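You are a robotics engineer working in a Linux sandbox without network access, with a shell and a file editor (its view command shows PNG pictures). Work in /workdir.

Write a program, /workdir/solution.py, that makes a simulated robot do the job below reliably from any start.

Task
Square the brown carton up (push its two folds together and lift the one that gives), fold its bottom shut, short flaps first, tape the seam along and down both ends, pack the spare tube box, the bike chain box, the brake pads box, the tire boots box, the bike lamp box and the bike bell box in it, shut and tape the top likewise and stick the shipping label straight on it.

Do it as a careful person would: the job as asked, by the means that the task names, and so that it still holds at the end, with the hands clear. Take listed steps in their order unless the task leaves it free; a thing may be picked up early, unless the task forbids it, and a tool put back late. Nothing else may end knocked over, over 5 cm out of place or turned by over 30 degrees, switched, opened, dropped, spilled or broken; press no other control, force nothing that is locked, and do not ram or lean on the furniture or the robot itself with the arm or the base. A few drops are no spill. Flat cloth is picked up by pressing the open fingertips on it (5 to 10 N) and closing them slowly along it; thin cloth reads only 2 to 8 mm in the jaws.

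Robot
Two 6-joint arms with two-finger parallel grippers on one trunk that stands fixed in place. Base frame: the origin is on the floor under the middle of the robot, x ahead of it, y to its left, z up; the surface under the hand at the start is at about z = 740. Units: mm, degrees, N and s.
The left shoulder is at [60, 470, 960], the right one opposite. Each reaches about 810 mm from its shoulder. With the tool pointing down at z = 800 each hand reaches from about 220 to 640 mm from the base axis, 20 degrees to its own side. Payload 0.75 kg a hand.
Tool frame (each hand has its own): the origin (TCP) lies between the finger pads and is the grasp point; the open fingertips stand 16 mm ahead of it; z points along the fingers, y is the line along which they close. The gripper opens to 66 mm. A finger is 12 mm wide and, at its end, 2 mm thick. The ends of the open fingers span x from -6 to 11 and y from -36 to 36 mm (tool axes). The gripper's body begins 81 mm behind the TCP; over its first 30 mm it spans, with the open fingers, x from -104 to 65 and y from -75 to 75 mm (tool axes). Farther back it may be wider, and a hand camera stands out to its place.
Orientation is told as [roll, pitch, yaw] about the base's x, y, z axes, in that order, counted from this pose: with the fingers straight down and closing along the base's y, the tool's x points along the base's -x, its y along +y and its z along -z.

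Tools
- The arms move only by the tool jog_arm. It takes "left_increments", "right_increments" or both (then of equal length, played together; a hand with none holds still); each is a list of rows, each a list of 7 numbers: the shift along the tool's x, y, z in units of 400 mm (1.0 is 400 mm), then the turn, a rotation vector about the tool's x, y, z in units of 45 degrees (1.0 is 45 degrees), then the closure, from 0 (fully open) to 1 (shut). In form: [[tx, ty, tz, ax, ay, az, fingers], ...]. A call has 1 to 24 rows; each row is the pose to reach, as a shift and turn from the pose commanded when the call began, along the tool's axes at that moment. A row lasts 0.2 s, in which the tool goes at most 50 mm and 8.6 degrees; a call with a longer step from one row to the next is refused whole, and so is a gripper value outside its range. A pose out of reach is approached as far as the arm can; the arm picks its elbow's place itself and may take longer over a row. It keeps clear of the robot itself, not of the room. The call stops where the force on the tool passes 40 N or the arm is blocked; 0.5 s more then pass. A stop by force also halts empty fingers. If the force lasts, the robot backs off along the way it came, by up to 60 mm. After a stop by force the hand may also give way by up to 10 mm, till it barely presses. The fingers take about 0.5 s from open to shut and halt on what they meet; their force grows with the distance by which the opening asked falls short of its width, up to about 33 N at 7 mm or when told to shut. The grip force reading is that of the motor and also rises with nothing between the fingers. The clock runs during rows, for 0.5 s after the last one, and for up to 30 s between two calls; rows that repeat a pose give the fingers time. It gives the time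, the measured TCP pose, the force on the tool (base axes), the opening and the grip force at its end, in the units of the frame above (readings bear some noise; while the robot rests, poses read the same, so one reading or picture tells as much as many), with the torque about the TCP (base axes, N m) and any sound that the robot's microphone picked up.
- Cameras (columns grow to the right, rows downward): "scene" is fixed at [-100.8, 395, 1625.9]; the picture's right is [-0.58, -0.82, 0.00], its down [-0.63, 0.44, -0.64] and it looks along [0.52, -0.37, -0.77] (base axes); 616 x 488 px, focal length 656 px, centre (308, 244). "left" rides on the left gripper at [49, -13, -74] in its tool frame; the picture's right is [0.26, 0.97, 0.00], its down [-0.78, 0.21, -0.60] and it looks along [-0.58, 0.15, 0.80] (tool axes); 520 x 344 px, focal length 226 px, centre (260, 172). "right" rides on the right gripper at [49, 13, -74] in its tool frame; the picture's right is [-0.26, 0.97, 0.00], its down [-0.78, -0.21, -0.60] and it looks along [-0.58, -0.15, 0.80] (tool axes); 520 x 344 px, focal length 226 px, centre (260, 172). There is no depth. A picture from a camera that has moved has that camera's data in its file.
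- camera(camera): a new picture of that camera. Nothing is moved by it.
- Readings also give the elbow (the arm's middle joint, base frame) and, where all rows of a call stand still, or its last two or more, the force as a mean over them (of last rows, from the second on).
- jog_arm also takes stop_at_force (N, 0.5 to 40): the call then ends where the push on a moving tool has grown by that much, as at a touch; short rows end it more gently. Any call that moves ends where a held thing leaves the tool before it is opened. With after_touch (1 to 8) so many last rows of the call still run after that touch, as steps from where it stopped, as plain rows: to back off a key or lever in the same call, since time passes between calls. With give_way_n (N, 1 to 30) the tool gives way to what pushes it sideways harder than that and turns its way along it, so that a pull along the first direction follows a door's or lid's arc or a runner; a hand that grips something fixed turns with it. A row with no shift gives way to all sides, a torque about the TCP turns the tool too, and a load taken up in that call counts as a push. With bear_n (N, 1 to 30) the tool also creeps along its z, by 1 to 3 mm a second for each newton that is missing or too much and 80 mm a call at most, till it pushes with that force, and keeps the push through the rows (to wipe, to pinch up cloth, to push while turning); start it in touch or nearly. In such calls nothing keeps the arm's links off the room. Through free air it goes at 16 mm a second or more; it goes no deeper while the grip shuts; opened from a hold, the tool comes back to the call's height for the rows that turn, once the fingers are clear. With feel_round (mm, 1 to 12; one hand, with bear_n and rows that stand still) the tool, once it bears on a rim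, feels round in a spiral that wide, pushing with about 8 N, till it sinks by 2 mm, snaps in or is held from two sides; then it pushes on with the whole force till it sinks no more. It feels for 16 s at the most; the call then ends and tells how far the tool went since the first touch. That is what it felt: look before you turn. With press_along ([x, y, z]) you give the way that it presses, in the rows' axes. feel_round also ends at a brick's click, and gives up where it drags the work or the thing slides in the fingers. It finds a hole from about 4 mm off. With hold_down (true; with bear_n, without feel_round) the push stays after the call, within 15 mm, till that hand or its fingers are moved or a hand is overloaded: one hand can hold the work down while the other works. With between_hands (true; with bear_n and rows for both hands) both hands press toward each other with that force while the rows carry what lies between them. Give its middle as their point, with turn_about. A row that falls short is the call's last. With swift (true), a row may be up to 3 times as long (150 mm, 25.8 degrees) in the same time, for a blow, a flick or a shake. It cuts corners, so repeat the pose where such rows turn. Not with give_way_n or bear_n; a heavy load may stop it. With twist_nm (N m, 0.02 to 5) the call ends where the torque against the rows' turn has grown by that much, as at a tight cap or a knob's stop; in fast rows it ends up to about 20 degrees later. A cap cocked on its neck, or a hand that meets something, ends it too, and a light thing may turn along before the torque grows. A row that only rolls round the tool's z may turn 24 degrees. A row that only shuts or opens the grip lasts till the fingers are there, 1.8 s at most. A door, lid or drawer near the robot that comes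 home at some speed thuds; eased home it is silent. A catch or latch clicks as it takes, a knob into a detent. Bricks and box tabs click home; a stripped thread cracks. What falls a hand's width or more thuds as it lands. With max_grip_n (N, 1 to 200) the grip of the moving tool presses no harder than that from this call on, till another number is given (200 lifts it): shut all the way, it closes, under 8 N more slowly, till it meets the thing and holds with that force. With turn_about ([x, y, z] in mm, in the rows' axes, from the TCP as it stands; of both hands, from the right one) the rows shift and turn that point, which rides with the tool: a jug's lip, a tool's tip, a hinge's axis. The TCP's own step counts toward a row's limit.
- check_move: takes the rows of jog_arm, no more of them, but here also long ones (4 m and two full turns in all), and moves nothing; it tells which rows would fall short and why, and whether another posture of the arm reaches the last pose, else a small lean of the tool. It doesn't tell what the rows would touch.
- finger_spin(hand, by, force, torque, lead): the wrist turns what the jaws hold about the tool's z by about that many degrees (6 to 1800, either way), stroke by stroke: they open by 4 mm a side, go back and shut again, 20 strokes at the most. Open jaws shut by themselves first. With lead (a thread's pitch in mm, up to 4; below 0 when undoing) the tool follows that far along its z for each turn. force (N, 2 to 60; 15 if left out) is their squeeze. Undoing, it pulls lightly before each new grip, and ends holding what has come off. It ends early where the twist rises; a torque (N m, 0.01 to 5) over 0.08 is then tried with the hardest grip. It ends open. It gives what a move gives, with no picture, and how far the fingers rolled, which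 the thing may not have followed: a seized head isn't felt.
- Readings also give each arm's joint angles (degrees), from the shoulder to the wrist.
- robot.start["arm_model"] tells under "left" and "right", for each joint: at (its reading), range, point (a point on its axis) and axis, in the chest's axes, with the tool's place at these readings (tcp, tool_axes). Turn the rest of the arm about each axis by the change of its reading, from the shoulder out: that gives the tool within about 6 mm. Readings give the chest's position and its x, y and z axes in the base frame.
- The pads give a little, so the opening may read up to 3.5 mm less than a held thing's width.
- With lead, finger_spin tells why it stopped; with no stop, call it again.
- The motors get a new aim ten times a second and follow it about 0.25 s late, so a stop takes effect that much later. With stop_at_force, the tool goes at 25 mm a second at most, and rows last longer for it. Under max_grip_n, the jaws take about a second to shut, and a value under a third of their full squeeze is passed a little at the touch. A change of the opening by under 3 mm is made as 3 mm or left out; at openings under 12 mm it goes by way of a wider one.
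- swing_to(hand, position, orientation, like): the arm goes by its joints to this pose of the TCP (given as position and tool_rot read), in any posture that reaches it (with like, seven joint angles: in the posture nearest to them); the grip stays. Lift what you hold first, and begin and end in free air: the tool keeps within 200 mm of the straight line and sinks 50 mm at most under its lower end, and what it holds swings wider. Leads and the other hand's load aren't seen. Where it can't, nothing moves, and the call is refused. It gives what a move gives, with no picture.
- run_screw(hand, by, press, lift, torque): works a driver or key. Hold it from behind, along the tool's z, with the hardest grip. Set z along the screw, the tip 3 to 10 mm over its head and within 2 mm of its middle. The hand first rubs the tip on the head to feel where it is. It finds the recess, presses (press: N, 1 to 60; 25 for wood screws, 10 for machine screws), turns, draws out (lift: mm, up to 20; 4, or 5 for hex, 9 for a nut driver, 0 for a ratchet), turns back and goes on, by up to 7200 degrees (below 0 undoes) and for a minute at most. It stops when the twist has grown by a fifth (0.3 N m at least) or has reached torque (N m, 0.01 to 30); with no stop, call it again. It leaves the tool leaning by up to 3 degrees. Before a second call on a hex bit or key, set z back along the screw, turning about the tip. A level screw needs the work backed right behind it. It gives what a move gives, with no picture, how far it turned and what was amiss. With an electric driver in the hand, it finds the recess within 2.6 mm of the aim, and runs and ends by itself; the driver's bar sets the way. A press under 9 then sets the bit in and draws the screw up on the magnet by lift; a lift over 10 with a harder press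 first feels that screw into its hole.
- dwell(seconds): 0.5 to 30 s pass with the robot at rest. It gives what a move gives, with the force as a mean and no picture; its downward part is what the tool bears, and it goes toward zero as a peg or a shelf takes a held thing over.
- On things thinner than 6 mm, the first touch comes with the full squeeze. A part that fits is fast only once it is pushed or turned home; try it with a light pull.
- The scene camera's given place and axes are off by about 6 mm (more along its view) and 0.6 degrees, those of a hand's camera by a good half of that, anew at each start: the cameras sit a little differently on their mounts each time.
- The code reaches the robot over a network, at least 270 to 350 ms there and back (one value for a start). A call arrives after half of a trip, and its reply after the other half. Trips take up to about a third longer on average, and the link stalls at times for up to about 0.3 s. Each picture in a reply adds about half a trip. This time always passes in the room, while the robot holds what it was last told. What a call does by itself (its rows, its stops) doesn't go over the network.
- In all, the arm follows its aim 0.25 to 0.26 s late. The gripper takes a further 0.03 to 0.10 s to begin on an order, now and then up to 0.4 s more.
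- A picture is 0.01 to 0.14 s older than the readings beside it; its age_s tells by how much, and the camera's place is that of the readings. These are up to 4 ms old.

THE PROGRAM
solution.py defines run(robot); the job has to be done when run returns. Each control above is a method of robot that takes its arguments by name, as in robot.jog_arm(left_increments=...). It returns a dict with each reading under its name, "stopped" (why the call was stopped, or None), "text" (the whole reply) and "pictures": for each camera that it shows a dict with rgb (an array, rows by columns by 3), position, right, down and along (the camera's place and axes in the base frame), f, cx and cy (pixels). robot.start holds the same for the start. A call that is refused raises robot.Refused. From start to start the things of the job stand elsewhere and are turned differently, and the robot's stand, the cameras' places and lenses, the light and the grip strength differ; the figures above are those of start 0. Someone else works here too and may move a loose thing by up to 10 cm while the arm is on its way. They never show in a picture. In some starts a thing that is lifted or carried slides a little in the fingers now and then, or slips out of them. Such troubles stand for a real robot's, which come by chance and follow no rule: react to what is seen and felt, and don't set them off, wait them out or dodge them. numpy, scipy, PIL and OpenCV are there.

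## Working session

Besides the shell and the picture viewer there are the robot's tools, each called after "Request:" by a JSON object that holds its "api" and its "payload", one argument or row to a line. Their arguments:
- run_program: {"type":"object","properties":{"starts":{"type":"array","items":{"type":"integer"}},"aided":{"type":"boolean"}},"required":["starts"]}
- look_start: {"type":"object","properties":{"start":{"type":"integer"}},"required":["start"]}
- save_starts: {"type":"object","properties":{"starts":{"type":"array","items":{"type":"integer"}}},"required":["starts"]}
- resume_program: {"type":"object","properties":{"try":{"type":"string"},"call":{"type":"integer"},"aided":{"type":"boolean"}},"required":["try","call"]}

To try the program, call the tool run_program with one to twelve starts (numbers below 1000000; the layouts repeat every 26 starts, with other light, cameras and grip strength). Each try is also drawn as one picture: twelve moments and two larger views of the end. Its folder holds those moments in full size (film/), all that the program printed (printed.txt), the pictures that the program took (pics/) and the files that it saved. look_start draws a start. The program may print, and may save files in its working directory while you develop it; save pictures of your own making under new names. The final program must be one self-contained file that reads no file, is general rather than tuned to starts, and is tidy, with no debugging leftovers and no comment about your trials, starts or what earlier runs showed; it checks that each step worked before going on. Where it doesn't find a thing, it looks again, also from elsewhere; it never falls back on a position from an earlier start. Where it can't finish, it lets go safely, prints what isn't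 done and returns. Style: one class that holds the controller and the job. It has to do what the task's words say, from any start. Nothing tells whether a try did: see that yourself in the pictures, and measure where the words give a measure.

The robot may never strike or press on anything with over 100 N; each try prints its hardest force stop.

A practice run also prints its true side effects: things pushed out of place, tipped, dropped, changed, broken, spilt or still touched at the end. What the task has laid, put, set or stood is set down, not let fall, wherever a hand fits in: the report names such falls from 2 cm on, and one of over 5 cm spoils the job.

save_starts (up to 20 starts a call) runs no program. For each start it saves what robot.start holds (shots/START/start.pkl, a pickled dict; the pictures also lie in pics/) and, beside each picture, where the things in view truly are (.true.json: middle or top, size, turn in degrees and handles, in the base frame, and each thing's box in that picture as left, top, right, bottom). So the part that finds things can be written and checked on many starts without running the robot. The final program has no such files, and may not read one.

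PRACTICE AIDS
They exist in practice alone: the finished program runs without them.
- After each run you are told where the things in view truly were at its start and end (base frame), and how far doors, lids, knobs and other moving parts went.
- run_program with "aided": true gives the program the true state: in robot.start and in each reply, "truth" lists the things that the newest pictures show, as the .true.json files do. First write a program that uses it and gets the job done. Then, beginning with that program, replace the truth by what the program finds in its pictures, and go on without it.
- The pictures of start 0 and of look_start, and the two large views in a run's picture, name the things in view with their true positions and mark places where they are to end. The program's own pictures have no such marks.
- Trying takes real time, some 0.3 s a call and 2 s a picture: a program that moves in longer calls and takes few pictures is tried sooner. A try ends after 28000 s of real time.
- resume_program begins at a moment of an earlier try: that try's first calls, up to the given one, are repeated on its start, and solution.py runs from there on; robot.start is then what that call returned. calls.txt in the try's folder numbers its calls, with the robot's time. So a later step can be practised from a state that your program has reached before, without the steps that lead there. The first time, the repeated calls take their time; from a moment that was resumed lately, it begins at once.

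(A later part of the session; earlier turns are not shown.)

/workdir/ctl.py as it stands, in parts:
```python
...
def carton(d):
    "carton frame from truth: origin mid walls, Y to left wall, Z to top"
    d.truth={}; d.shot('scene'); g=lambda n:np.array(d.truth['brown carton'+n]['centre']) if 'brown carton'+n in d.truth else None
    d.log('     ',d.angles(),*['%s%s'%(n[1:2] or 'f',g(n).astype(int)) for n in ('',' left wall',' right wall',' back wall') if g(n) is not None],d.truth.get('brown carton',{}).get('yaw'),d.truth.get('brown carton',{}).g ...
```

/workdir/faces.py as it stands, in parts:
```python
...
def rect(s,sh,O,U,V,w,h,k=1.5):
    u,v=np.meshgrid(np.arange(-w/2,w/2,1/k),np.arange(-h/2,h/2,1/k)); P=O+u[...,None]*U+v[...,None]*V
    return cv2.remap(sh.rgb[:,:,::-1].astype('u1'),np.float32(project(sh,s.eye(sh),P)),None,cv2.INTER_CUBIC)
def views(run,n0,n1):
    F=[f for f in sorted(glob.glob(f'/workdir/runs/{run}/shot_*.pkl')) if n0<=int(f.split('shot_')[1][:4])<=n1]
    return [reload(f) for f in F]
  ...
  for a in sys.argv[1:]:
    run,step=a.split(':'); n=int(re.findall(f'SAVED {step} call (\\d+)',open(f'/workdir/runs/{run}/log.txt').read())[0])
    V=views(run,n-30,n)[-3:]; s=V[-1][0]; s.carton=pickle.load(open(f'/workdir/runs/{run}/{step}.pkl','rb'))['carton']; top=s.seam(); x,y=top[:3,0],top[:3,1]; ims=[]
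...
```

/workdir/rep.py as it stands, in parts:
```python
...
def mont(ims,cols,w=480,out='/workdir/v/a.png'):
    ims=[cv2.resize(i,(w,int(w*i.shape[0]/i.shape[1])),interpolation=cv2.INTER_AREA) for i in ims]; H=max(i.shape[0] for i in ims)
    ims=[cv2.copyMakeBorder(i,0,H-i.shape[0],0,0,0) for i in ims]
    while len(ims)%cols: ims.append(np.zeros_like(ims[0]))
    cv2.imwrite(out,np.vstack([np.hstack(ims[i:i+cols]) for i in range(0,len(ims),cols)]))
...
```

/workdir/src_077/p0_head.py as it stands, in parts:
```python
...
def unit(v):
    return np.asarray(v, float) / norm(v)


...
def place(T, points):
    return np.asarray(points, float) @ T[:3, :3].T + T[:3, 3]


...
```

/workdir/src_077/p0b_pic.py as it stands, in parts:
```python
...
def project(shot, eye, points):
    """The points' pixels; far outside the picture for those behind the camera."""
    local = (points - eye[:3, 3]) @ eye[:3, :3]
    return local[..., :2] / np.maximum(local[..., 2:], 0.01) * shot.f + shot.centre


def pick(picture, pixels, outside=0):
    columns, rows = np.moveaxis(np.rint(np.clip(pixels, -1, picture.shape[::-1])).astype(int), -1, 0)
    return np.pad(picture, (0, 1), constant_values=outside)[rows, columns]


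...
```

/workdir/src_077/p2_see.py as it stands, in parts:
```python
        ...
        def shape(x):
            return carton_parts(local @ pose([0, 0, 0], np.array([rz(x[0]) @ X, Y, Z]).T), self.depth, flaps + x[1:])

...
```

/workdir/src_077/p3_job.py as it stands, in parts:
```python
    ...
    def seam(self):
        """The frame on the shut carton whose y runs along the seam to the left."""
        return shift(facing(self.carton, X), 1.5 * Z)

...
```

```bash
cd /workdir && cat src/p2_see.py
```

```text
    # -------------------------------------------------------------------------------------------------- seeing

    def shoot(self, camera):
        """A new picture with its colours balanced on table and card, and with what the arms hide in it."""
        picture = self.call('camera', camera=camera)['pictures'][camera]
        shot = SimpleNamespace(camera=camera, rgb=np.float32(picture['rgb']), f=picture['f'],
                               centre=np.array([picture['cx'], picture['cy']]) - 0.5,
                               told=pose(picture['position'], axes(picture['along'], picture['right'])),
                               joints={hand: self.joints(hand) for hand in HANDS})
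        logs = np.log(cv2.GaussianBlur(shot.rgb, (0, 0), 0.8) + 4)
        tints = logs[..., ::2] - logs[..., 1:2]
        self.casts[camera] = self.casts.get(camera, 0) + cast_votes(tints)
        cast = CASTS[list(np.unravel_index(self.casts[camera].argmax(), self.casts[camera].shape))]
        tints = (tints - cast) @ [1, 1j]
        shot.hue, shot.chroma = np.angle(tints, deg=True), np.where(logs.min(2) < 5.47, np.abs(tints), 0.01)
        shot.chroma[logs.max(2) < np.where(shot.chroma < 0.13, 5.05, 3.6)] = -1
        table = painted(shot, ['table'])
        light = logs[..., 1] - np.median(np.r_[logs[table, 1], 5])
        shot.chroma[table & (light > 0.36)], shot.chroma[table & (light < -0.8)] = 0.5, -1
        shot.hidden = np.zeros(shot.hue.shape, bool)
        for hand in HANDS:
            if hand == camera:
                fingers = [place(self.read_pose(hand), finger) for finger in finger_parts(self.gap(hand))]
                shot.hidden |= covered(shot, shot.told, fingers, 2)
            else:
                arm = corners(arm_blocks(hand, shot.joints[hand] + self.arms[hand].offset))
                shot.hidden |= covered(shot, self.eye(shot), arm, 5)
        dark = np.uint8(logs.max(2) < 4.1)
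        shot.hidden |= cv2.dilate(dark & cv2.dilate(np.uint8(shot.hidden), np.ones((21, 21))), np.ones((3, 3))) > 0
        return shot

    def eye(self, shot):
        """Where the camera truly was."""
        mount = self.mounts[shot.camera]
        eye = shot.told @ pose(mount[:3], rot(mount[3:]))
        if shot.camera not in HANDS:
            return eye
        hand, q = shot.camera, shot.joints[shot.camera]
        return forward(hand, q + self.arms[hand].offset) @ inv(forward(hand, q)) @ eye

    def watch(self):
        """Shots of the middle of the table from all cameras."""
        self.park()
        return [self.shoot(camera) for camera in (*HANDS, 'scene')]

    def calibrate(self, shots):
        """Finds the errors of the joints and of the cameras' mounts from the flat carton's outline in all shots."""
        parts, before = flat_parts(), {hand: arm.offset for hand, arm in self.arms.items()}
        regions = [~painted(shot, ['table']) for shot in shots]
        charts = [~shot.hidden * (1.0 * painted(shot, ['card']) - ~region) for shot, region in zip(shots, regions)]
        flat = search(shots, [self.eye(shot) for shot in shots], charts, parts, TABLE)
        if flat is None:
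            return False
        flat = flat if flat[0, 0] > 0 else moved(flat, [0, -160, 180])

        def scene(x):
            self.arms['left'].offset, self.arms['right'].offset, *mounts = np.split(x[3:], 5)
            self.mounts = dict(zip(self.mounts, mounts))
            placed = [place(moved(flat, x), part) for part in parts]
            return [(self.eye(shot), placed) for shot in shots]

        spread = [50, 50, 20] + [1, 0.4, 0.4, 2.5, 1.5, 3.5] * 2 + [2, 2, 2, 0.3, 0.3, 0.3] * 2 + [4, 4, 8, 0.5, 0.5, 0.5]
        x, hits = fit(shots, regions, scene, spread, (30, 30, 24, 16, 10, 6, 4, 3))
        for hand, arm in self.arms.items():
            arm.q = arm.q + arm.offset - before[hand]
        self.set_flat(moved(flat, x))
        return hits.sum() > max(500, len(hits) / 2)

    def charts(self, shots, paints, mixed=False, without=()):
        """Where in each shot a thing of these colours can be, and how much each pixel speaks for or against it.

        A mixed thing has other colours as well, and is told from the table alone. The things named in `without` are
        not looked at.
        """
        others = corners([b for name in without for b in self.things.get(name, [])])
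        regions, charts = [], []
        for shot in shots:
            own = painted(shot, paints)
            regions.append(~painted(shot, ['table']) if mixed else binary_closing(own, iterations=2) | own)
            charts.append(np.where(shot.hidden | covered(shot, self.eye(shot), others), 0, 1.0 * own - ~regions[-1]))
        return regions, charts

    def locate(self, shots, parts, paints, height, near=None, least=0.3, **colouring):
        """The level pose of a thing of this shape and colour and the share of its outline that is seen; or None and 0."""
        eyes, (regions, charts) = [self.eye(shot) for shot in shots], self.charts(shots, paints, **colouring)
        best, most = (None, 0), 0
        for attempt in range(near is None, 4):
            rough = search(shots, eyes, charts, parts, height, near) if attempt else near
            if rough is None:
                break

            def scene(x):
                return [(eye, [place(moved(rough, x), part) for part in parts]) for eye in eyes]

            x, hits = fit(shots, regions, scene, [20, 20, 10], (12, 8, 5, 3, 3))
            share = hits.sum() / (len(hits) + 10)
            masks = [covered(shot, *view) & (chart > 0) for shot, view, chart in zip(shots, scene(x), charts)]
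            merit = share ** 2 * (sum(mask.sum() for mask in masks) - 20)
            self.note_fit(attempt, share, x)
            if share > least and merit > most:
                best, most = (moved(rough, x), share), merit
                if share > 0.55:
                    break
            if attempt:
                charts = [chart - mask for chart, mask in zip(charts, masks)]
        return best

    def match_card(self, shots, near, shape, spread):
        """Lays shape(x) on the card at a level pose. Gives the share of its outline that is seen, its pose, and x."""
        eyes = [self.eye(shot) for shot in shots]

        def scene(x):
            parts = [place(moved(near, x), part) for part in shape(x[3:])]
            return [(eye, parts) for eye in eyes]

        x, hits = fit(shots, self.charts(shots, CARD)[0], scene, [20, 20, 10, *spread], (14, 10, 6, 4, 3))
        self.note_fit('card', hits.sum() / (len(hits) + 20), x)
        return hits.sum() / (len(hits) + 20), moved(near, x), x[3:]

    def set_flat(self, flat, opened=0):
        """Notes the pose of the carton that is not yet square, and how far it is opened."""
        (c, s), self.flat, self.opened = cos_sin(opened), flat, opened
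        self.things['flat'] = [block(flat, [0, -up * c, 6 + up * s], [262, 230, 13]) for up in range(0, 161, 40)]

    def see_flat(self, shots):
        """Notes where the carton that is not yet square lies; once it has been pushed, also how far it is open."""
        flat, most = self.locate(shots, flat_parts(), ['card'], TABLE, self.flat, mixed=True)
        opened = 0
        for guess in (88, 68, 48, 28, 12) if self.opened else ():
            near, _ = self.locate(shots, sleeve_parts(guess), CARD, TABLE, self.flat, 0.1, without=['gun'])
            if near is not None:
                near = facing(near, X)
                share, near, x = self.match_card(shots, near, lambda x: sleeve_parts(guess + x[0]), [10])
                if share > most:
                    most, flat, opened = share, near, guess + x[0]
            if most > 0.6:
                break
        if most > 0.35:
            self.set_flat(flat if flat[0, 0] > 0 else moved(flat, [0, -160, 180]), opened * (opened > 6))
        return most > 0.35

    def match_carton(self, shots, carton):
        """The share of the erected carton's outline that is seen near this pose, its pose, its skew and its flaps."""
        level = pose([*place(carton, (self.rise() - self.depth) / 2 * Z)[:2], TABLE])
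        local, flaps, (_, charts) = inv(level) @ carton, self.flaps, self.charts(shots, CARD, without=['gun'])
        level, _ = self.locate(shots, carton_parts(local, self.depth, flaps), CARD, TABLE, level, 0.1, without=['gun'])
        if level is None:
            return 0, carton, 0, flaps
        level = facing(level, X)

        def shape(x):
            return carton_parts(local @ pose([0, 0, 0], np.array([rz(x[0]) @ X, Y, Z]).T), self.depth, flaps + x[1:])

        def cover(angles):
            parts = carton_parts(level @ local, self.depth, angles)
            return (sum(chart[covered(shot, self.eye(shot), parts, 0)].sum() for shot, chart in zip(shots, charts))
                    - 60 * math.sqrt(np.abs(angles - flaps).sum()))

        for i in (2, 3, 0, 1):
            flaps = max([flaps] + [np.where(np.arange(4) == i, angle, flaps) for angle in range(-45, 91, 15)], key=cover)
        share, level, x = self.match_card(shots, level, shape, [2, 6, 6, 6, 6])
        return share, level @ local, x[0], flaps + x[1:]

    def see_carton(self, shots):
        """Notes where the erected carton is, how far its walls are out of square and how its upper flaps stand."""
        best = self.match_carton(shots, self.carton)
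        if self.doubt is not None and best[0] < 0.7:
            best = max(best, self.match_carton(shots, self.doubt), key=lambda match: match[0])
        share, carton, skew, flaps = best
        if share > 0.42:
            self.doubt, self.skew = None, skew
            self.set_carton(carton, flaps)
        return share > 0.42

    def see_box(self, name, shots):
        others = [other for other in self.things if other in (*BOXES, *CARTON, 'flat', 'gun') and other != name]
        was = self.boxes.get(name)
        box, _ = self.locate(shots, box_parts(name), [BOX_PAINTS[name]], TABLE + BOXES[name][2] / 2, was,
                             mixed=True, without=others)
        if box is not None:
            self.set_box(name, box if was is None else facing(box, was[:3, 0]))
        return box is not None

    def box_stays(self, name):
        """Whether the box still lies under the left hand."""
        was, shot = self.boxes[name], self.shoot('left')
        if self.see_box(name, [shot]):
            return alike(was, self.boxes[name], 8, 8)
        return self.share_of(BOX_PAINTS[name], shot, box_parts(name, was)) > 0.1

    def share_of(self, paint, shot, parts):
        """How much of the place where the parts should be has this colour."""
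        mask = covered(shot, self.eye(shot), parts, 0) & ~shot.hidden
        self.note_fit('shows', painted(shot, [paint])[mask].sum() / (mask.sum() + 1), [mask.sum()])
        return painted(shot, [paint])[mask].sum() / (mask.sum() + 1)

    def see_gun(self, shots):
        gun, _ = self.locate(shots, gun_parts()[:2], ['red', 'orange'], GUN_Z, self.gun)
        if gun is not None:
            self.gun, self.things['gun'] = gun, gun_blocks(gun)
        return gun is not None

    def look_at_gun(self):
        """Notes how the gun sits in the fingers, from that hand's own camera."""
        self.feel_gun()
        shot, hand, (roll, handle, hub) = self.shoot('right'), self.where('right'), gun_parts(-75)
        eye, red, matches = self.eye(shot), painted(shot, ['red']), []
        shot.hidden[:] = False

        def held(x):
            return pose(x[:3], ry(x[3]) @ rot(x[4] * HELD[:3, 2])) @ HELD

        def scene(x):
            return [(eye, [place(hand @ held(x), part) for part in parts]) for parts in ([roll, handle], [handle], [hub])]

        for guess in np.outer((0, 7, 14, -6), [0, 0, 0, 1, 0]) + [-1.5, 0, 1, 0, 0]:
            x, hits = fit([shot] * 3, [red | painted(shot, CARD), red, red], lambda x: scene(guess + x), [4, 1, 1, 5, 1],
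                          (14, 10, 6, 4, 4))
            matches.append((hits.sum() / (len(hits) + 20), guess + x))
        share, x = max(matches, key=lambda match: match[0])
        self.note_fit('held', share, x)
        if share < 0.25 or norm(x[:3]) > 13 or abs(x[3]) > 14:
            raise RuntimeError('the tape gun does not sit well in the fingers')
        self.hold_gun(held(x))

    def feel_gun(self):
        if abs(self.gap('right') - 23) > 4:
            raise RuntimeError('the tape gun is not in the fingers')

    def look_at_label(self, hanging):
        """How the label, which should hang in that frame, truly hangs from the right hand."""
        shots = [self.shoot('left'), self.shoot('scene')]
        eyes, regions = [self.eye(shot) for shot in shots], self.charts(shots, ['white'])[0]

        def frame(x):
            return hanging @ pose(x[:3], rot(x[3] * rx(-30) @ Z))

        def scene(x):
            return [(eye, [place(frame(x), part) for part in label_parts(*x[4:])]) for eye in eyes]

        matches = []
        for guess in np.outer((0, -10, 10, -20, 20), [0, 0, 0, 1, 0, 0]):
            x, hits = fit(shots, regions, lambda x: scene(guess + x), [3, 3, 1, 5, 5, 2], (14, 10, 6, 4, 3))
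            matches.append((hits.sum() / (len(hits) + 10), guess + x))
        share, x = max(matches, key=lambda match: match[0])
        self.note_fit('label', share, x)
        return frame(x) if share > 0.3 else None

    def see_label(self, shots):
        label, _ = self.locate(shots, corners([block(np.eye(4), [0, 0, 0], [*LABEL, 0.4])]), ['white'], LABEL_Z, self.label,
                               without=['drop'] * (self.label is None))
        if label is not None:
            self.label = facing(label, X)
            self.things['feeder'] = [block(self.label, [26, 0, -38], [120, 118, 75])]
            self.things['label'] = [block(self.label, [0, 0, 0], [*LABEL, 2])]
        return label is not None

    def find(self, what, see, hand, shots):
        """Looks for a thing in the shots, and then from other places over the hand's side of the table."""
        spots = [(x, y * SIDE[hand], TABLE) for x, y in ((480, 250), (680, 450), (450, 0), (380, 450), (680, 200))]
        while not see(shots):
            if not spots:
                raise RuntimeError(f'the {what} is not to be seen')
            with contextlib.suppress(RuntimeError):
                sights = [[x, y, -1] for x in (0, 0.4, 0.8) for y in (-0.4, 0, 0.4)]
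                shots = shots[-2:] + [self.face(hand, np.array(spots.pop(0)), sights, 430)]

    def find_carton(self):
        """Looks for the carton, flat or erected, and gives its pose."""
        self.find('carton', self.see_flat if self.carton is None else self.see_carton, 'left', self.watch())
        return self.flat if self.carton is None else self.carton

    def find_gun(self):
        self.find('tape gun', self.see_gun, 'right', [self.shoot('right'), self.shoot('scene')])

    def carton_stays(self):
        """Whether the scene camera plainly shows the carton where it was."""
        shot, erected = self.shoot('scene'), self.carton is not None
        parts = (carton_parts(self.carton, self.depth, self.flaps) if erected
                 else [place(self.flat, part) for part in (sleeve_parts(self.opened) if self.opened else flat_parts())])
        x, hits = fit([shot], [painted(shot, CARD)], lambda x: [(self.eye(shot), [part + [*x, 0] for part in parts])],
                      [10, 10], (5, 3))
        self.note_fit('stays', hits.sum() / (len(hits) + 20), np.r_[x, len(hits)])
        return hits.sum() > 0.4 * (len(hits) + 20) and norm(x) < 6

    def confirm_carton(self, free_hand):
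        """Makes sure that the carton still stands where it was."""
        was = self.carton
        if not (self.carton_stays() or self.see_carton([self.shoot(free_hand), self.shoot('scene')])
                and alike(was, self.carton, 6, 3)):
            raise RuntimeError('the carton has been moved')

    def map_table(self, shots):
        """Finds the table's near edge, and takes all that hides it at the back or ends it at the right as in the way."""
        xs, ys = np.arange(180, 950, 5.0), np.arange(-750, 750, 5.0)
        grid = np.stack(np.meshgrid(xs, ys, [TABLE], indexing='ij'), axis=-1)[:, :, 0]
        bare = np.any([pick(binary_erosion(painted(shot, ['table']) & ~shot.hidden), project(shot, self.eye(shot), grid))
                       for shot in shots], axis=0)
        bare = binary_opening(bare, np.ones((3, 3)))
        self.edge, end = xs[bare.mean(1) > 0.35][0] + 3, ys[bare.mean(0) > 0.25][0]
        self.station = max(400, self.edge + 100)
        self.things['wall'] = [block(np.eye(4), [500, end - 50, 1000], [2000, 100, 2000])]
        for T, half in self.world('table', 'platform', 'wall', 'drop', 'back'):
            bare |= (np.abs(place(inv(T), grid)) < half + 25)[..., :2].all(2)
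        backs = np.percentile(np.reshape([xs[line][-1] if line.sum() > 50 else xs[-1] for line in bare.T], (15, -1)), 15, 1)
        self.things['back'] = [block(np.eye(4), [back + lean + 200, y, TABLE], [400, 100, 2 * height])
                               for back, y in zip(backs, ys.reshape(15, -1).mean(1)) for lean, height in ((0, 140), (50, 275))]
        self.things['drop'] = [block(np.eye(4), [x, 0, TABLE - 1], [1000, 3000, 1])
                               for x in (self.edge - 500, np.median(backs) + 500)]

    def survey(self):
        """Looks the table over with both hands, learns the arms' errors and finds all things."""
        self.things['back'] = [block(np.eye(4), *shape) for shape in (([600, 0, TABLE], [800, 1600, 220]),
                               ([800, 0, TABLE], [400, 1600, 560]), ([500, -650, 1000], [1000, 100, 2000]))]
        for _ in range(3):
            before, views = self.watch(), {hand: [] for hand in HANDS}
            for hand in HANDS:
                for q in SURVEY:
                    self.travel(hand, q)
                    views[hand].append(self.shoot(hand))
                self.park(hand)
            after = self.watch()
            if self.calibrate(before + views['left'] + views['right'] + after) and self.see_flat(before):
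                first = self.flat
                if self.see_flat(after) and alike(first, self.flat, 4, 1.5):
                    break
        else:
            raise RuntimeError('the flat carton is not to be seen')
        shots = views['left'] + views['right'] + after
        self.map_table(shots)
        left, right = (views[hand][-2:] + after for hand in HANDS)
        self.find('tape gun', self.see_gun, 'right', right)
        self.find('label', self.see_label, 'right', right)
        for name in BOXES:
            self.find(name, functools.partial(self.see_box, name), 'left', left)
        self.map_table(shots)
```

```bash
cd /workdir && for R in runs/077_*; do grep -h 'held 0' $R/log.txt | awk '{printf "%s ", $4} END {print ""}'; done; grep -h 'label 0' runs/077_*/log.txt | grep look_at | cut -c30-110; grep -h 'shows' runs/077_*/log.txt | awk '{print $2, $4}' | sort | awk '{a[$1]=a[$1]" "$2} END {for(k in a) print k, substr(a[k],1,200)}'
cat > t42.py <<'EOF'
# best views of both end walls after each taping
from faces import *
rows=[]
for run in sorted([d.split('/')[-1] for d in glob.glob('/workdir/runs/'+sys.argv[1])],key=lambda d:int(d.split('start')[1])):
    L=open(f'/workdir/runs/{run}/log.txt').read(); N=lambda st:int(re.findall(f'SAVED {st} call (\\d+)',L)[0]); ims=[]
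    for a,b in ((N('tape1')-14,N('over')),(N('tape2')-14,N('check'))):
        V=[(s,h) for s,h in views(run,a,b) if s.carton[2,2]>.5 and s.doubt is None or 0]
        V+=[]
        for e in (-1,1):
            def geo(s): top=s.seam(); return place(top,[0,118*e,-50]),-e*top[:3,0],e*top[:3,1]
            def q(v):
                s,h=v; O,U,Nn=geo(s); E=s.eye(h); P=O+np.array([[u,w] for u in (-25,25) for w in (-10,20,50)])@np.array([U,Z]); 
                return unit(E[:3,3]-O)@Nn*h.f/norm(E[:3,3]-O)*(1-pick(h.hidden,project(h,E,P),True).mean())**3
            s,h=max(V,key=q); O,U,_=geo(s); im=rect(s,h,O,U,-Z,100,130,1.5)
            for d in range(0,101,10): cv2.line(im,(2,int((15+d)*1.5)),(10+10*(d%50==0),int((15+d)*1.5)),(255,255,0))
            ims.append(im)
    im=np.hstack(ims); cv2.putText(im,run,(3,190),0,.5,(255,255,0),1); rows.append(cv2.copyMakeBorder(im,0,2,0,8,0))
mont(rows,2,rows[0].shape[1])
EOF
python3 t42.py '077_*' 2>&1 | head
```

```text
0.43 0.47 0.49 0.49 0.46 0.48 
0.62 0.54 0.53 0.65 0.54 0.57 
0.50 0.49 0.47 0.48 0.45 0.40 
0.59 0.47 0.51 0.62 0.51 0.52 
0.57 0.47 0.42 0.62 0.50 0.50 
0.49 0.52 0.51 0.48 0.45 0.50 
0.55 0.41 0.25 0.61 0.43 0.40 0.58 0.46 0.44 
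0.65 0.48 0.58 0.64 0.51 0.53 
0.62 0.51 0.49 0.62 0.53 0.56 
0.56 0.49 0.48 0.58 0.52 0.54 
0.59 0.54 0.56 0.65 0.51 0.56 
0.54 0.47 0.52 0.53 0.49 0.52 
l label 0.66 [ 1.4  5.2 -0.6  0.5  0.8 -0.3]
l label 0.50 [-0.3  1.6 -0.2  0.5  0.5 -0. ]
l label 0.81 [ 2.1  4.7 -0.3 -0.8 -1.3 -0.2]
l label 0.83 [-3.7  7.1 -0.5  0.7 -0.5 -0. ]
l label 0.76 [-0.9  3.9 -0.3 -0.6 -1.8 -0.5]
l label 0.69 [-1.6  3.5 -0.5 -4.3 -0.2 -0.5]
l label 0.82 [ 1.7  4.9 -0.4  0.7  0.4 -0. ]
l label 0.66 [ 0.7  3.1 -0.5  0.9 -1.  -1.4]
l label 0.81 [ 0.5  4.3 -0.5 -0.4 -0.6 -0.5]
l label 0.57 [-1.3  2.2 -0.2 -2.4 -0.9 -0.3]
l label 0.70 [ 0.3  2.6 -0.1  1.2 -1.8 -0.1]
l label 0.78 [-2.3  6.5 -0.5  0.5 -1.2 -0.5]
share_of<box_stays  0.36 0.45 0.48
share_of<take_gun  0.86 0.88 0.89 0.90 0.90 0.90 0.90 0.90 0.90 0.91 0.91 0.91 0.91 0.92 0.92 0.92 0.92 0.92 0.92 0.93 0.93 0.93 0.94 0.94 0.94 0.94
share_of<move_box  0.16 0.17 0.17 0.17 0.19 0.19 0.20 0.20 0.21 0.22 0.22 0.22 0.24 0.26 0.29 0.29 0.30 0.30 0.30 0.30 0.31 0.31 0.31 0.31 0.32 0.32 0.32 0.33 0.34 0.34 0.34 0.34 0.35 0.35 0.35 0.35 0.36 0.37 0.37 0.37
```

View /workdir/v/a.png

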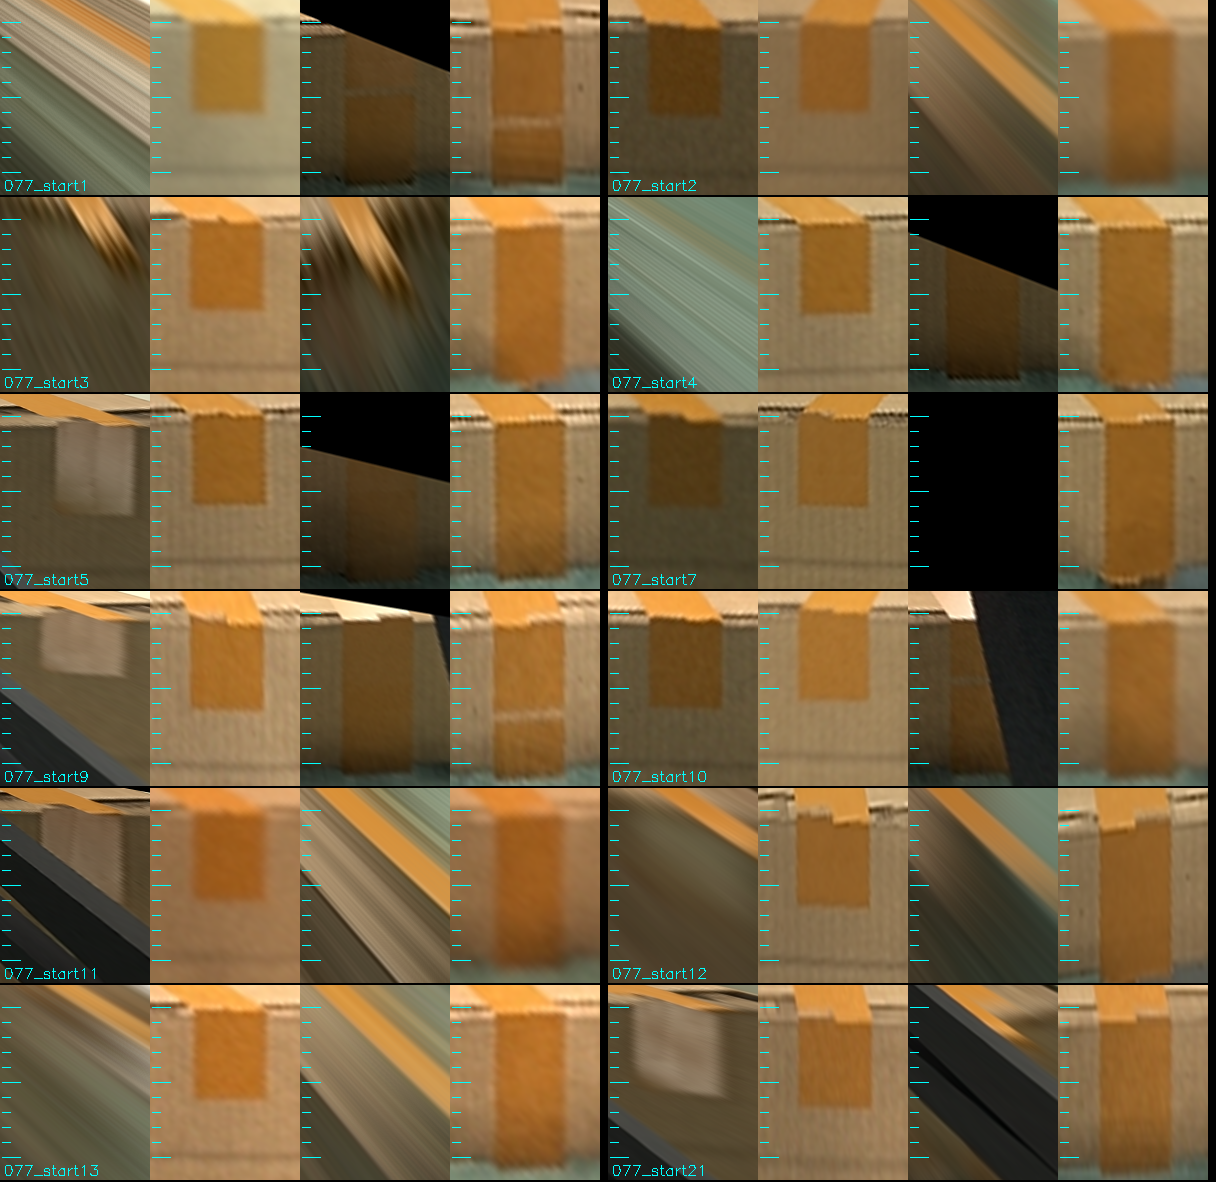

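```bash
cd /workdir && for R in $(ls -dv runs/077_*); do echo "$(basename $R) $(awk '/== square/,/SAVED square/' $R/log.txt | grep opened | tail -1 | sed -E 's/ [a-z]+f=-?[0-9]+//g') | $(awk '/== shut1/,/SAVED shut1/' $R/log.txt | grep '  true' | sed -E 's/.*(lw=[0-9]+).*skew ([-0-9.]+).*/\1/' | cut -c1-8 | tr '\n' ' ')"; done; awk '/== square/,/SAVED square/' runs/077_start10/log.txt | grep -E 'move|push_folds|opened|TROUBLE' | cut -c1-140 | head -42
```

```text
077_start1   opened 82.4 kw=98 lw=81 rw=81 | lw=89 lw=88 lw=88 lw=88 
077_start2   opened 92.1 kw=89 lw=90 rw=90 | lw=87 lw=87 lw=87 lw=88 
077_start3   opened 90.3 kw=89 lw=90 rw=90 | lw=88 lw=88 lw=88 
077_start4   opened 87.2 kw=93 lw=86 rw=86 | lw=85 lw=88 lw=87 lw=87 lw=91 lw=90 
077_start5   opened 82.3 kw=98 lw=81 rw=81 | lw=88 lw=88 lw=88 
077_start7   opened 90.6 kw=90 lw=89 rw=89 | lw=87 lw=87 lw=88 
077_start9   opened 93.4 kw=86 lw=93 rw=93 | lw=88 lw=87 lw=89 lw=88 
077_start10   opened 83.2 kw=96 lw=83 rw=83 | lw=84 lw=88 lw=88 lw=88 
077_start11   opened 84.7 kw=95 lw=84 rw=84 | lw=88 lw=88 lw=88 
077_start12   opened 84.1 kw=96 lw=83 rw=83 | lw=89 lw=87 lw=90 lw=88 
077_start13   opened 82.0 kw=98 lw=81 rw=81 | lw=88 lw=88 lw=88 lw=88 
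077_start21   opened 90.7 kw=90 lw=89 rw=89 | lw=87 lw=87 lw=87 lw=88 
  opened 0.0 kbf=0 ktf=0 kw=178 fbf=0 lbf=0 ltf=0 lw=2 rbf=0 rtf=0 rw=2
  opened 0.0 kbf=0 ktf=0 kw=178 rbf=0 rtf=0 rw=2
  plans push_folds<square_up {'left': (0, 20), 'right': (0, 20)}
#118 push_folds l[449 168 760]e[-1 0 0]F[0 1 3] r[444 -241 770]e[-1 1 0]F[1 1 3]
#119 push_folds l[449 167 741]e[-1 -1 1]F[-1 1 2] r[443 -242 749]e[-2 0 -1]F[-2 -1 4]
#120 push_folds l[452 163 740]e[2 3 0]F[-9 6 6] r[445 -233 750]e[0 1 0]F[-7 -2 3]
#121 push_folds l[453 161 740]e[3 1 0]F[-10 14 4] r[446 -232 750]e[1 2 0]F[-5 -11 2]
#122 push_folds l[453 161 740]e[3 1 0]F[-9 14 4] r[444 -231 757]e[-1 2 -1]F[4 -7 -7]
#123 push_folds l[453 161 740]e[3 1 0]F[-4 17 4] r[446 -232 750]e[1 2 1]F[-4 -17 4]
#124 push_folds l[453 161 740]e[3 1 1]F[-5 16 5] r[446 -232 758]e[1 2 0]F[4 -11 -7]
#125 push_folds l[453 161 740]e[3 1 1]F[-4 21 2] r[448 -232 752]e[2 2 2]F[-4 -19 5]
#126 push_folds l[453 160 740]e[3 1 0]F[-4 22 3] r[446 -232 758]e[1 1 0]F[6 -17 -8]
#127 push_folds l[453 160 740]e[3 0 0]F[-3 20 2] r[445 -228 784]e[0 2 1]F[1 -17 -4]
#128 move l[452 160 740]e[2 0 0]F[-6 10 2] r[444 -219 810]e[-1 0 -1]F[0 -8 -5]
#129 move l[452 160 740]e[2 0 0]F[-8 9 1] r[446 -188 857]e[1 0 0]F[2 -5 -3]
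#130 move l[451 147 740]e[1 2 0]F[-7 7 2] r[445 -168 883]e[0 1 1]F[1 -1 -4]
#131 move l[452 121 742]e[2 1 2]F[-7 8 2] r[444 -155 900]e[-2 1 2]F[9 2 0]
#132 move l[449 88 742]e[0 -2 2]F[-6 5 3] r[443 -155 907]e[-3 3 4]F[4 1 0]
#133 move l[450 81 741]e[1 1 1]F[-8 7 3] r[444 -147 906]e[-2 1 2]F[-6 -4 6]
#134 move l[447 77 771]e[-2 -1 -2]F[10 -4 -8] r[444 -159 906]e[-1 3 2]F[7 2 1]
#135 move l[446 77 810]e[-3 -3 -2]F[10 -5 -8] r[445 -164 905]e[-1 2 3]F[1 -1 6]
#136 move l[445 68 836]e[-4 -2 -2]F[0 2 -7] r[446 -155 905]e[0 4 3]F[-6 -4 5]
#137 move l[445 55 861]e[-3 -2 -2]F[0 1 -8] r[446 -148 906]e[0 2 3]F[-6 -4 3]
#138 move l[443 41 881]e[-5 -2 -3]F[0 1 -6] r[446 -136 905]e[0 3 2]F[-6 -4 3]
#139 move l[448 36 890]e[0 3 -6]F[-1 3 -8] r[451 -133 905]e[4 -3 3]F[-6 -6 6]
#141 move l[449 65 849]e[0 1 0]F[0 -1 2] r[449 -124 905]e[2 1 3]F[-6 -4 4]
#142 move l[449 86 793]e[0 1 1]F[3 0 2] r[449 -123 905]e[2 1 3]F[-5 -2 2]
#143 move l[450 91 756]e[1 2 0]F[-7 5 3] r[447 -124 905]e[1 3 2]F[7 4 -2]
#144 move l[450 90 741]e[1 0 1]F[-8 5 6] r[446 -144 906]e[0 0 2]F[8 4 -2]
#145 move l[450 90 741]e[1 0 1]F[-8 6 5] r[444 -185 901]e[-1 0 2]F[7 3 -3]
#146 push_folds l[449 120 840]e[-1 0 0]F[9 -4 -5] r[445 -210 938]e[0 0 -1]F[4 2 -7]
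  opened 76.4 kbf=0 ktf=0 kw=103 fbf=0 ftf=0 lbf=0 ltf=0 lw=76 rbf=0 rtf=0 rw=76
TROUBLE 155 the carton does not stay square ['square_up']
  opened 76.6 kbf=0 kw=103 lbf=0 rbf=0 rtf=0 rw=76
  opened 75.9 kbf=0 ktf=0 kw=103 fbf=0 lbf=0 rbf=0 rtf=0 rw=76
  plans push_folds<square_up {'left': (0, 20), 'right': (0, 20)}
#181 push_folds l[448 95 761]e[1 -2 1]F[-4 3 4] r[445 -189 919]e[-1 1 0]F[1 0 3]
#182 push_folds l[446 95 741]e[-1 -2 1]F[-7 5 4] r[445 -189 899]e[0 1 0]F[1 0 3]
#183 push_folds l[448 91 741]e[1 2 1]F[-7 6 4] r[446 -182 900]e[1 0 0]F[-8 -3 1]
#184 move l[442 12 744]e[-5 -7 4]F[-8 6 4] r[441 -224 901]e[-4 5 -2]F[8 2 -4]
#185 move l[443 4 743]e[-3 -5 3]F[-7 6 3] r[441 -216 903]e[-4 3 -1]F[-1 -1 4]
#186 move l[442 3 773]e[-4 -4 1]F[10 -7 -7] r[441 -229 902]e[-4 5 -1]F[0 1 2]
```

```bash
cd /workdir && awk '/== square/,/TROUBLE/' runs/077_start12/log.txt | grep -E 'move|push_folds|opened|TROUBLE' | cut -c1-140 | tail -8; grep -A1 TROUBLE runs/077_start12/log.txt | tail -1; sed -n '/^def chisel/,$p' src/p0_head.py | head -120
```

```text
#108 push_folds l[474 151 741]e[1 -1 1]F[-7 14 4] r[437 -240 757]e[0 0 0]F[4 -8 -8]
#109 push_folds l[445 110 744]e[-27 -42 4]F[-8 4 2] r[423 -209 755]e[-14 31 6]F[-6 -4 4]
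#110 push_folds l[446 110 745]e[-26 -42 5]F[-10 5 3] r[423 -210 763]e[-14 30 5]F[1 0 -7]
#111 push_folds l[438 101 745]e[-34 -51 5]F[-4 3 0] r[420 -202 757]e[-17 38 7]F[-4 -2 5]
#112 push_folds l[438 100 745]e[-34 -51 5]F[-5 3 0] r[420 -200 764]e[-16 40 6]F[2 2 -7]
#113 push_folds l[438 100 745]e[-34 -51 5]F[-4 3 0] r[419 -196 789]e[-18 39 6]F[0 0 -7]
#114 move l[459 126 744]e[-14 -26 4]F[-8 3 2] r[427 -208 812]e[-11 18 1]F[0 1 -7]
TROUBLE 114 a finger has slipped off its fold ['square_up', 'push_folds', 'move']
  see 115 trouble kbf=0 ktf=0 kw=178 ftf=0 lbf=0 ltf=0 lw=2 rbf=0 rw=2 
def chisel(toward, tilt, flip):
    """Fingers that lean by tilt toward a level direction and close in that plane."""
    c, s = cos_sin(tilt)
    return axes(unit(toward) * s - Z * c, flip * cross(Z, toward))


def fork(toward, tilt, flip=1):
    """Fingers that lean likewise but close level; with flip 1 the camera is on their underside."""
    c, s = cos_sin(tilt)
    return axes(unit(toward) * s - Z * c, flip * (-unit(toward) * c - Z * s))


# --------------------------------------------------------------------------------------------------- the carton

def flap_frame(carton, out, angle):
    """On the hinge of the flap on the side `out`: x along the flap, z out of its outer face. 90 is shut."""
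    c, s = cos_sin(angle)
    hinge = out * (HALF_W - 1.5) if abs(out[0]) > 0.5 else out * (HALF_L - 1.5) - 3.5 * Z
    return carton @ pose(hinge, axes(out * c + Z * s, Z * c - out * s))


def flap_block(carton, out, angle):
    return block(flap_frame(carton, out, angle), [FLAP / 2, 0, 0], [FLAP, 232 if abs(out[0]) > 0.5 else 160, 3])


def wall_blocks(carton, depth):
    return [block(flap_frame(carton, out, 0), [-depth / 2, 0, 0], [depth, 236 if abs(out[0]) > 0.5 else 166, 3])
            for out in (X, -X, Y, -Y)]


def on_folds(flat, opened, rocked=0, slid=0, tilts=(29, 26), off=0):
    """Both hands on the folds of the flat carton once it is opened by that angle, rocked up and slid to the right."""
    (c, s), along = cos_sin(opened), flat[:3, 1]
    base = flat @ pose([0, -115 - slid, 3.4], rx(rocked))
    return {'left': tip_at(place(base, [0, 232 + off, -3.4]), chisel(-along, tilts[0], -1)),
            'right': tip_at(place(base, [0, -160 * c - 2 - off, 160 * s + 0.5]), chisel(along, tilts[1], 1))}


def on_wall(carton, out, depth, swing, flip, off, along, skew):
    """Shut fingers on the wall `out`, at a lean where they grip; swing turns the lean away from the carton's -z."""
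    c, s = cos_sin(swing)
    lean = -Z * c + cross(out, Z) * s
    R = rot(47 * cross(lean, out)) @ axes(-out, flip * cross(out, lean))
    wall = pose(rz(skew) @ out * HALF_W) if out[0] else pose(out * HALF_L, rz(skew))
    point = place(wall, cross(Z, out) * along + truing(out, skew) - Z * depth)
    return carton @ touching(point, wall[:3, :3] @ out, R, off)


def truing(out, skew):
    """How far off its middle the side `out` is pressed, so that the squeeze brings a skewed carton toward square."""
    return np.clip(0.3 * skew, -3, 3) * out[[1, 0, 2]]


def box_grip(name, lean, along):
    """The hand across a box, in the box's frame: leaning along it, and that far from its middle."""
    (c, s), height = cos_sin(lean), BOXES[name][2]
    return tip_at([along + 4 * c, 0, height / 2 - min(height - 9, 20)], axes([s, 0, -c], -X))


def label_grip(side, flip):
    """The hand that pinches the label, turned aside by that angle, in the frame of the hanging label."""
    return tip_at(np.zeros(3), rx(-30) @ rz(side) @ chisel(Y, 90, flip))


# ------------------------------------------------------------------------------------------------- the tape gun

def gun_grip(lean, x, z, skew=0):
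    """The hand on the gun's handle, in the gun's frame."""
    c, s = cos_sin(lean)
    return pose([x, -16.5, z], rz(skew) @ axes([s, 0, -c], X))


def gun_pose(roller, travel, nod):
    """The gun with its roller at that point; nod below 0 leans its handle into the level direction of travel."""
    c, s = cos_sin(nod)
    R = axes(cross(Z, travel), -Z * c + travel * s)
    return pose(roller - R @ ROLLER, R)


def gun_blocks(gun):
    roll = [block(gun @ pose([35.5, 10, -2], rz(angle)), [0, 0, 0], [102, 54, 54]) for angle in (0, 60, 120)]
    return [block(gun, [-88, -16.5, 0], [130, 22, 32]), block(gun, [120, -32, -2], [68, 62, 54]), *roll]


HELD = inv(gun_grip(50, GRIP_X - 2, GRIP_Z - 4))
```

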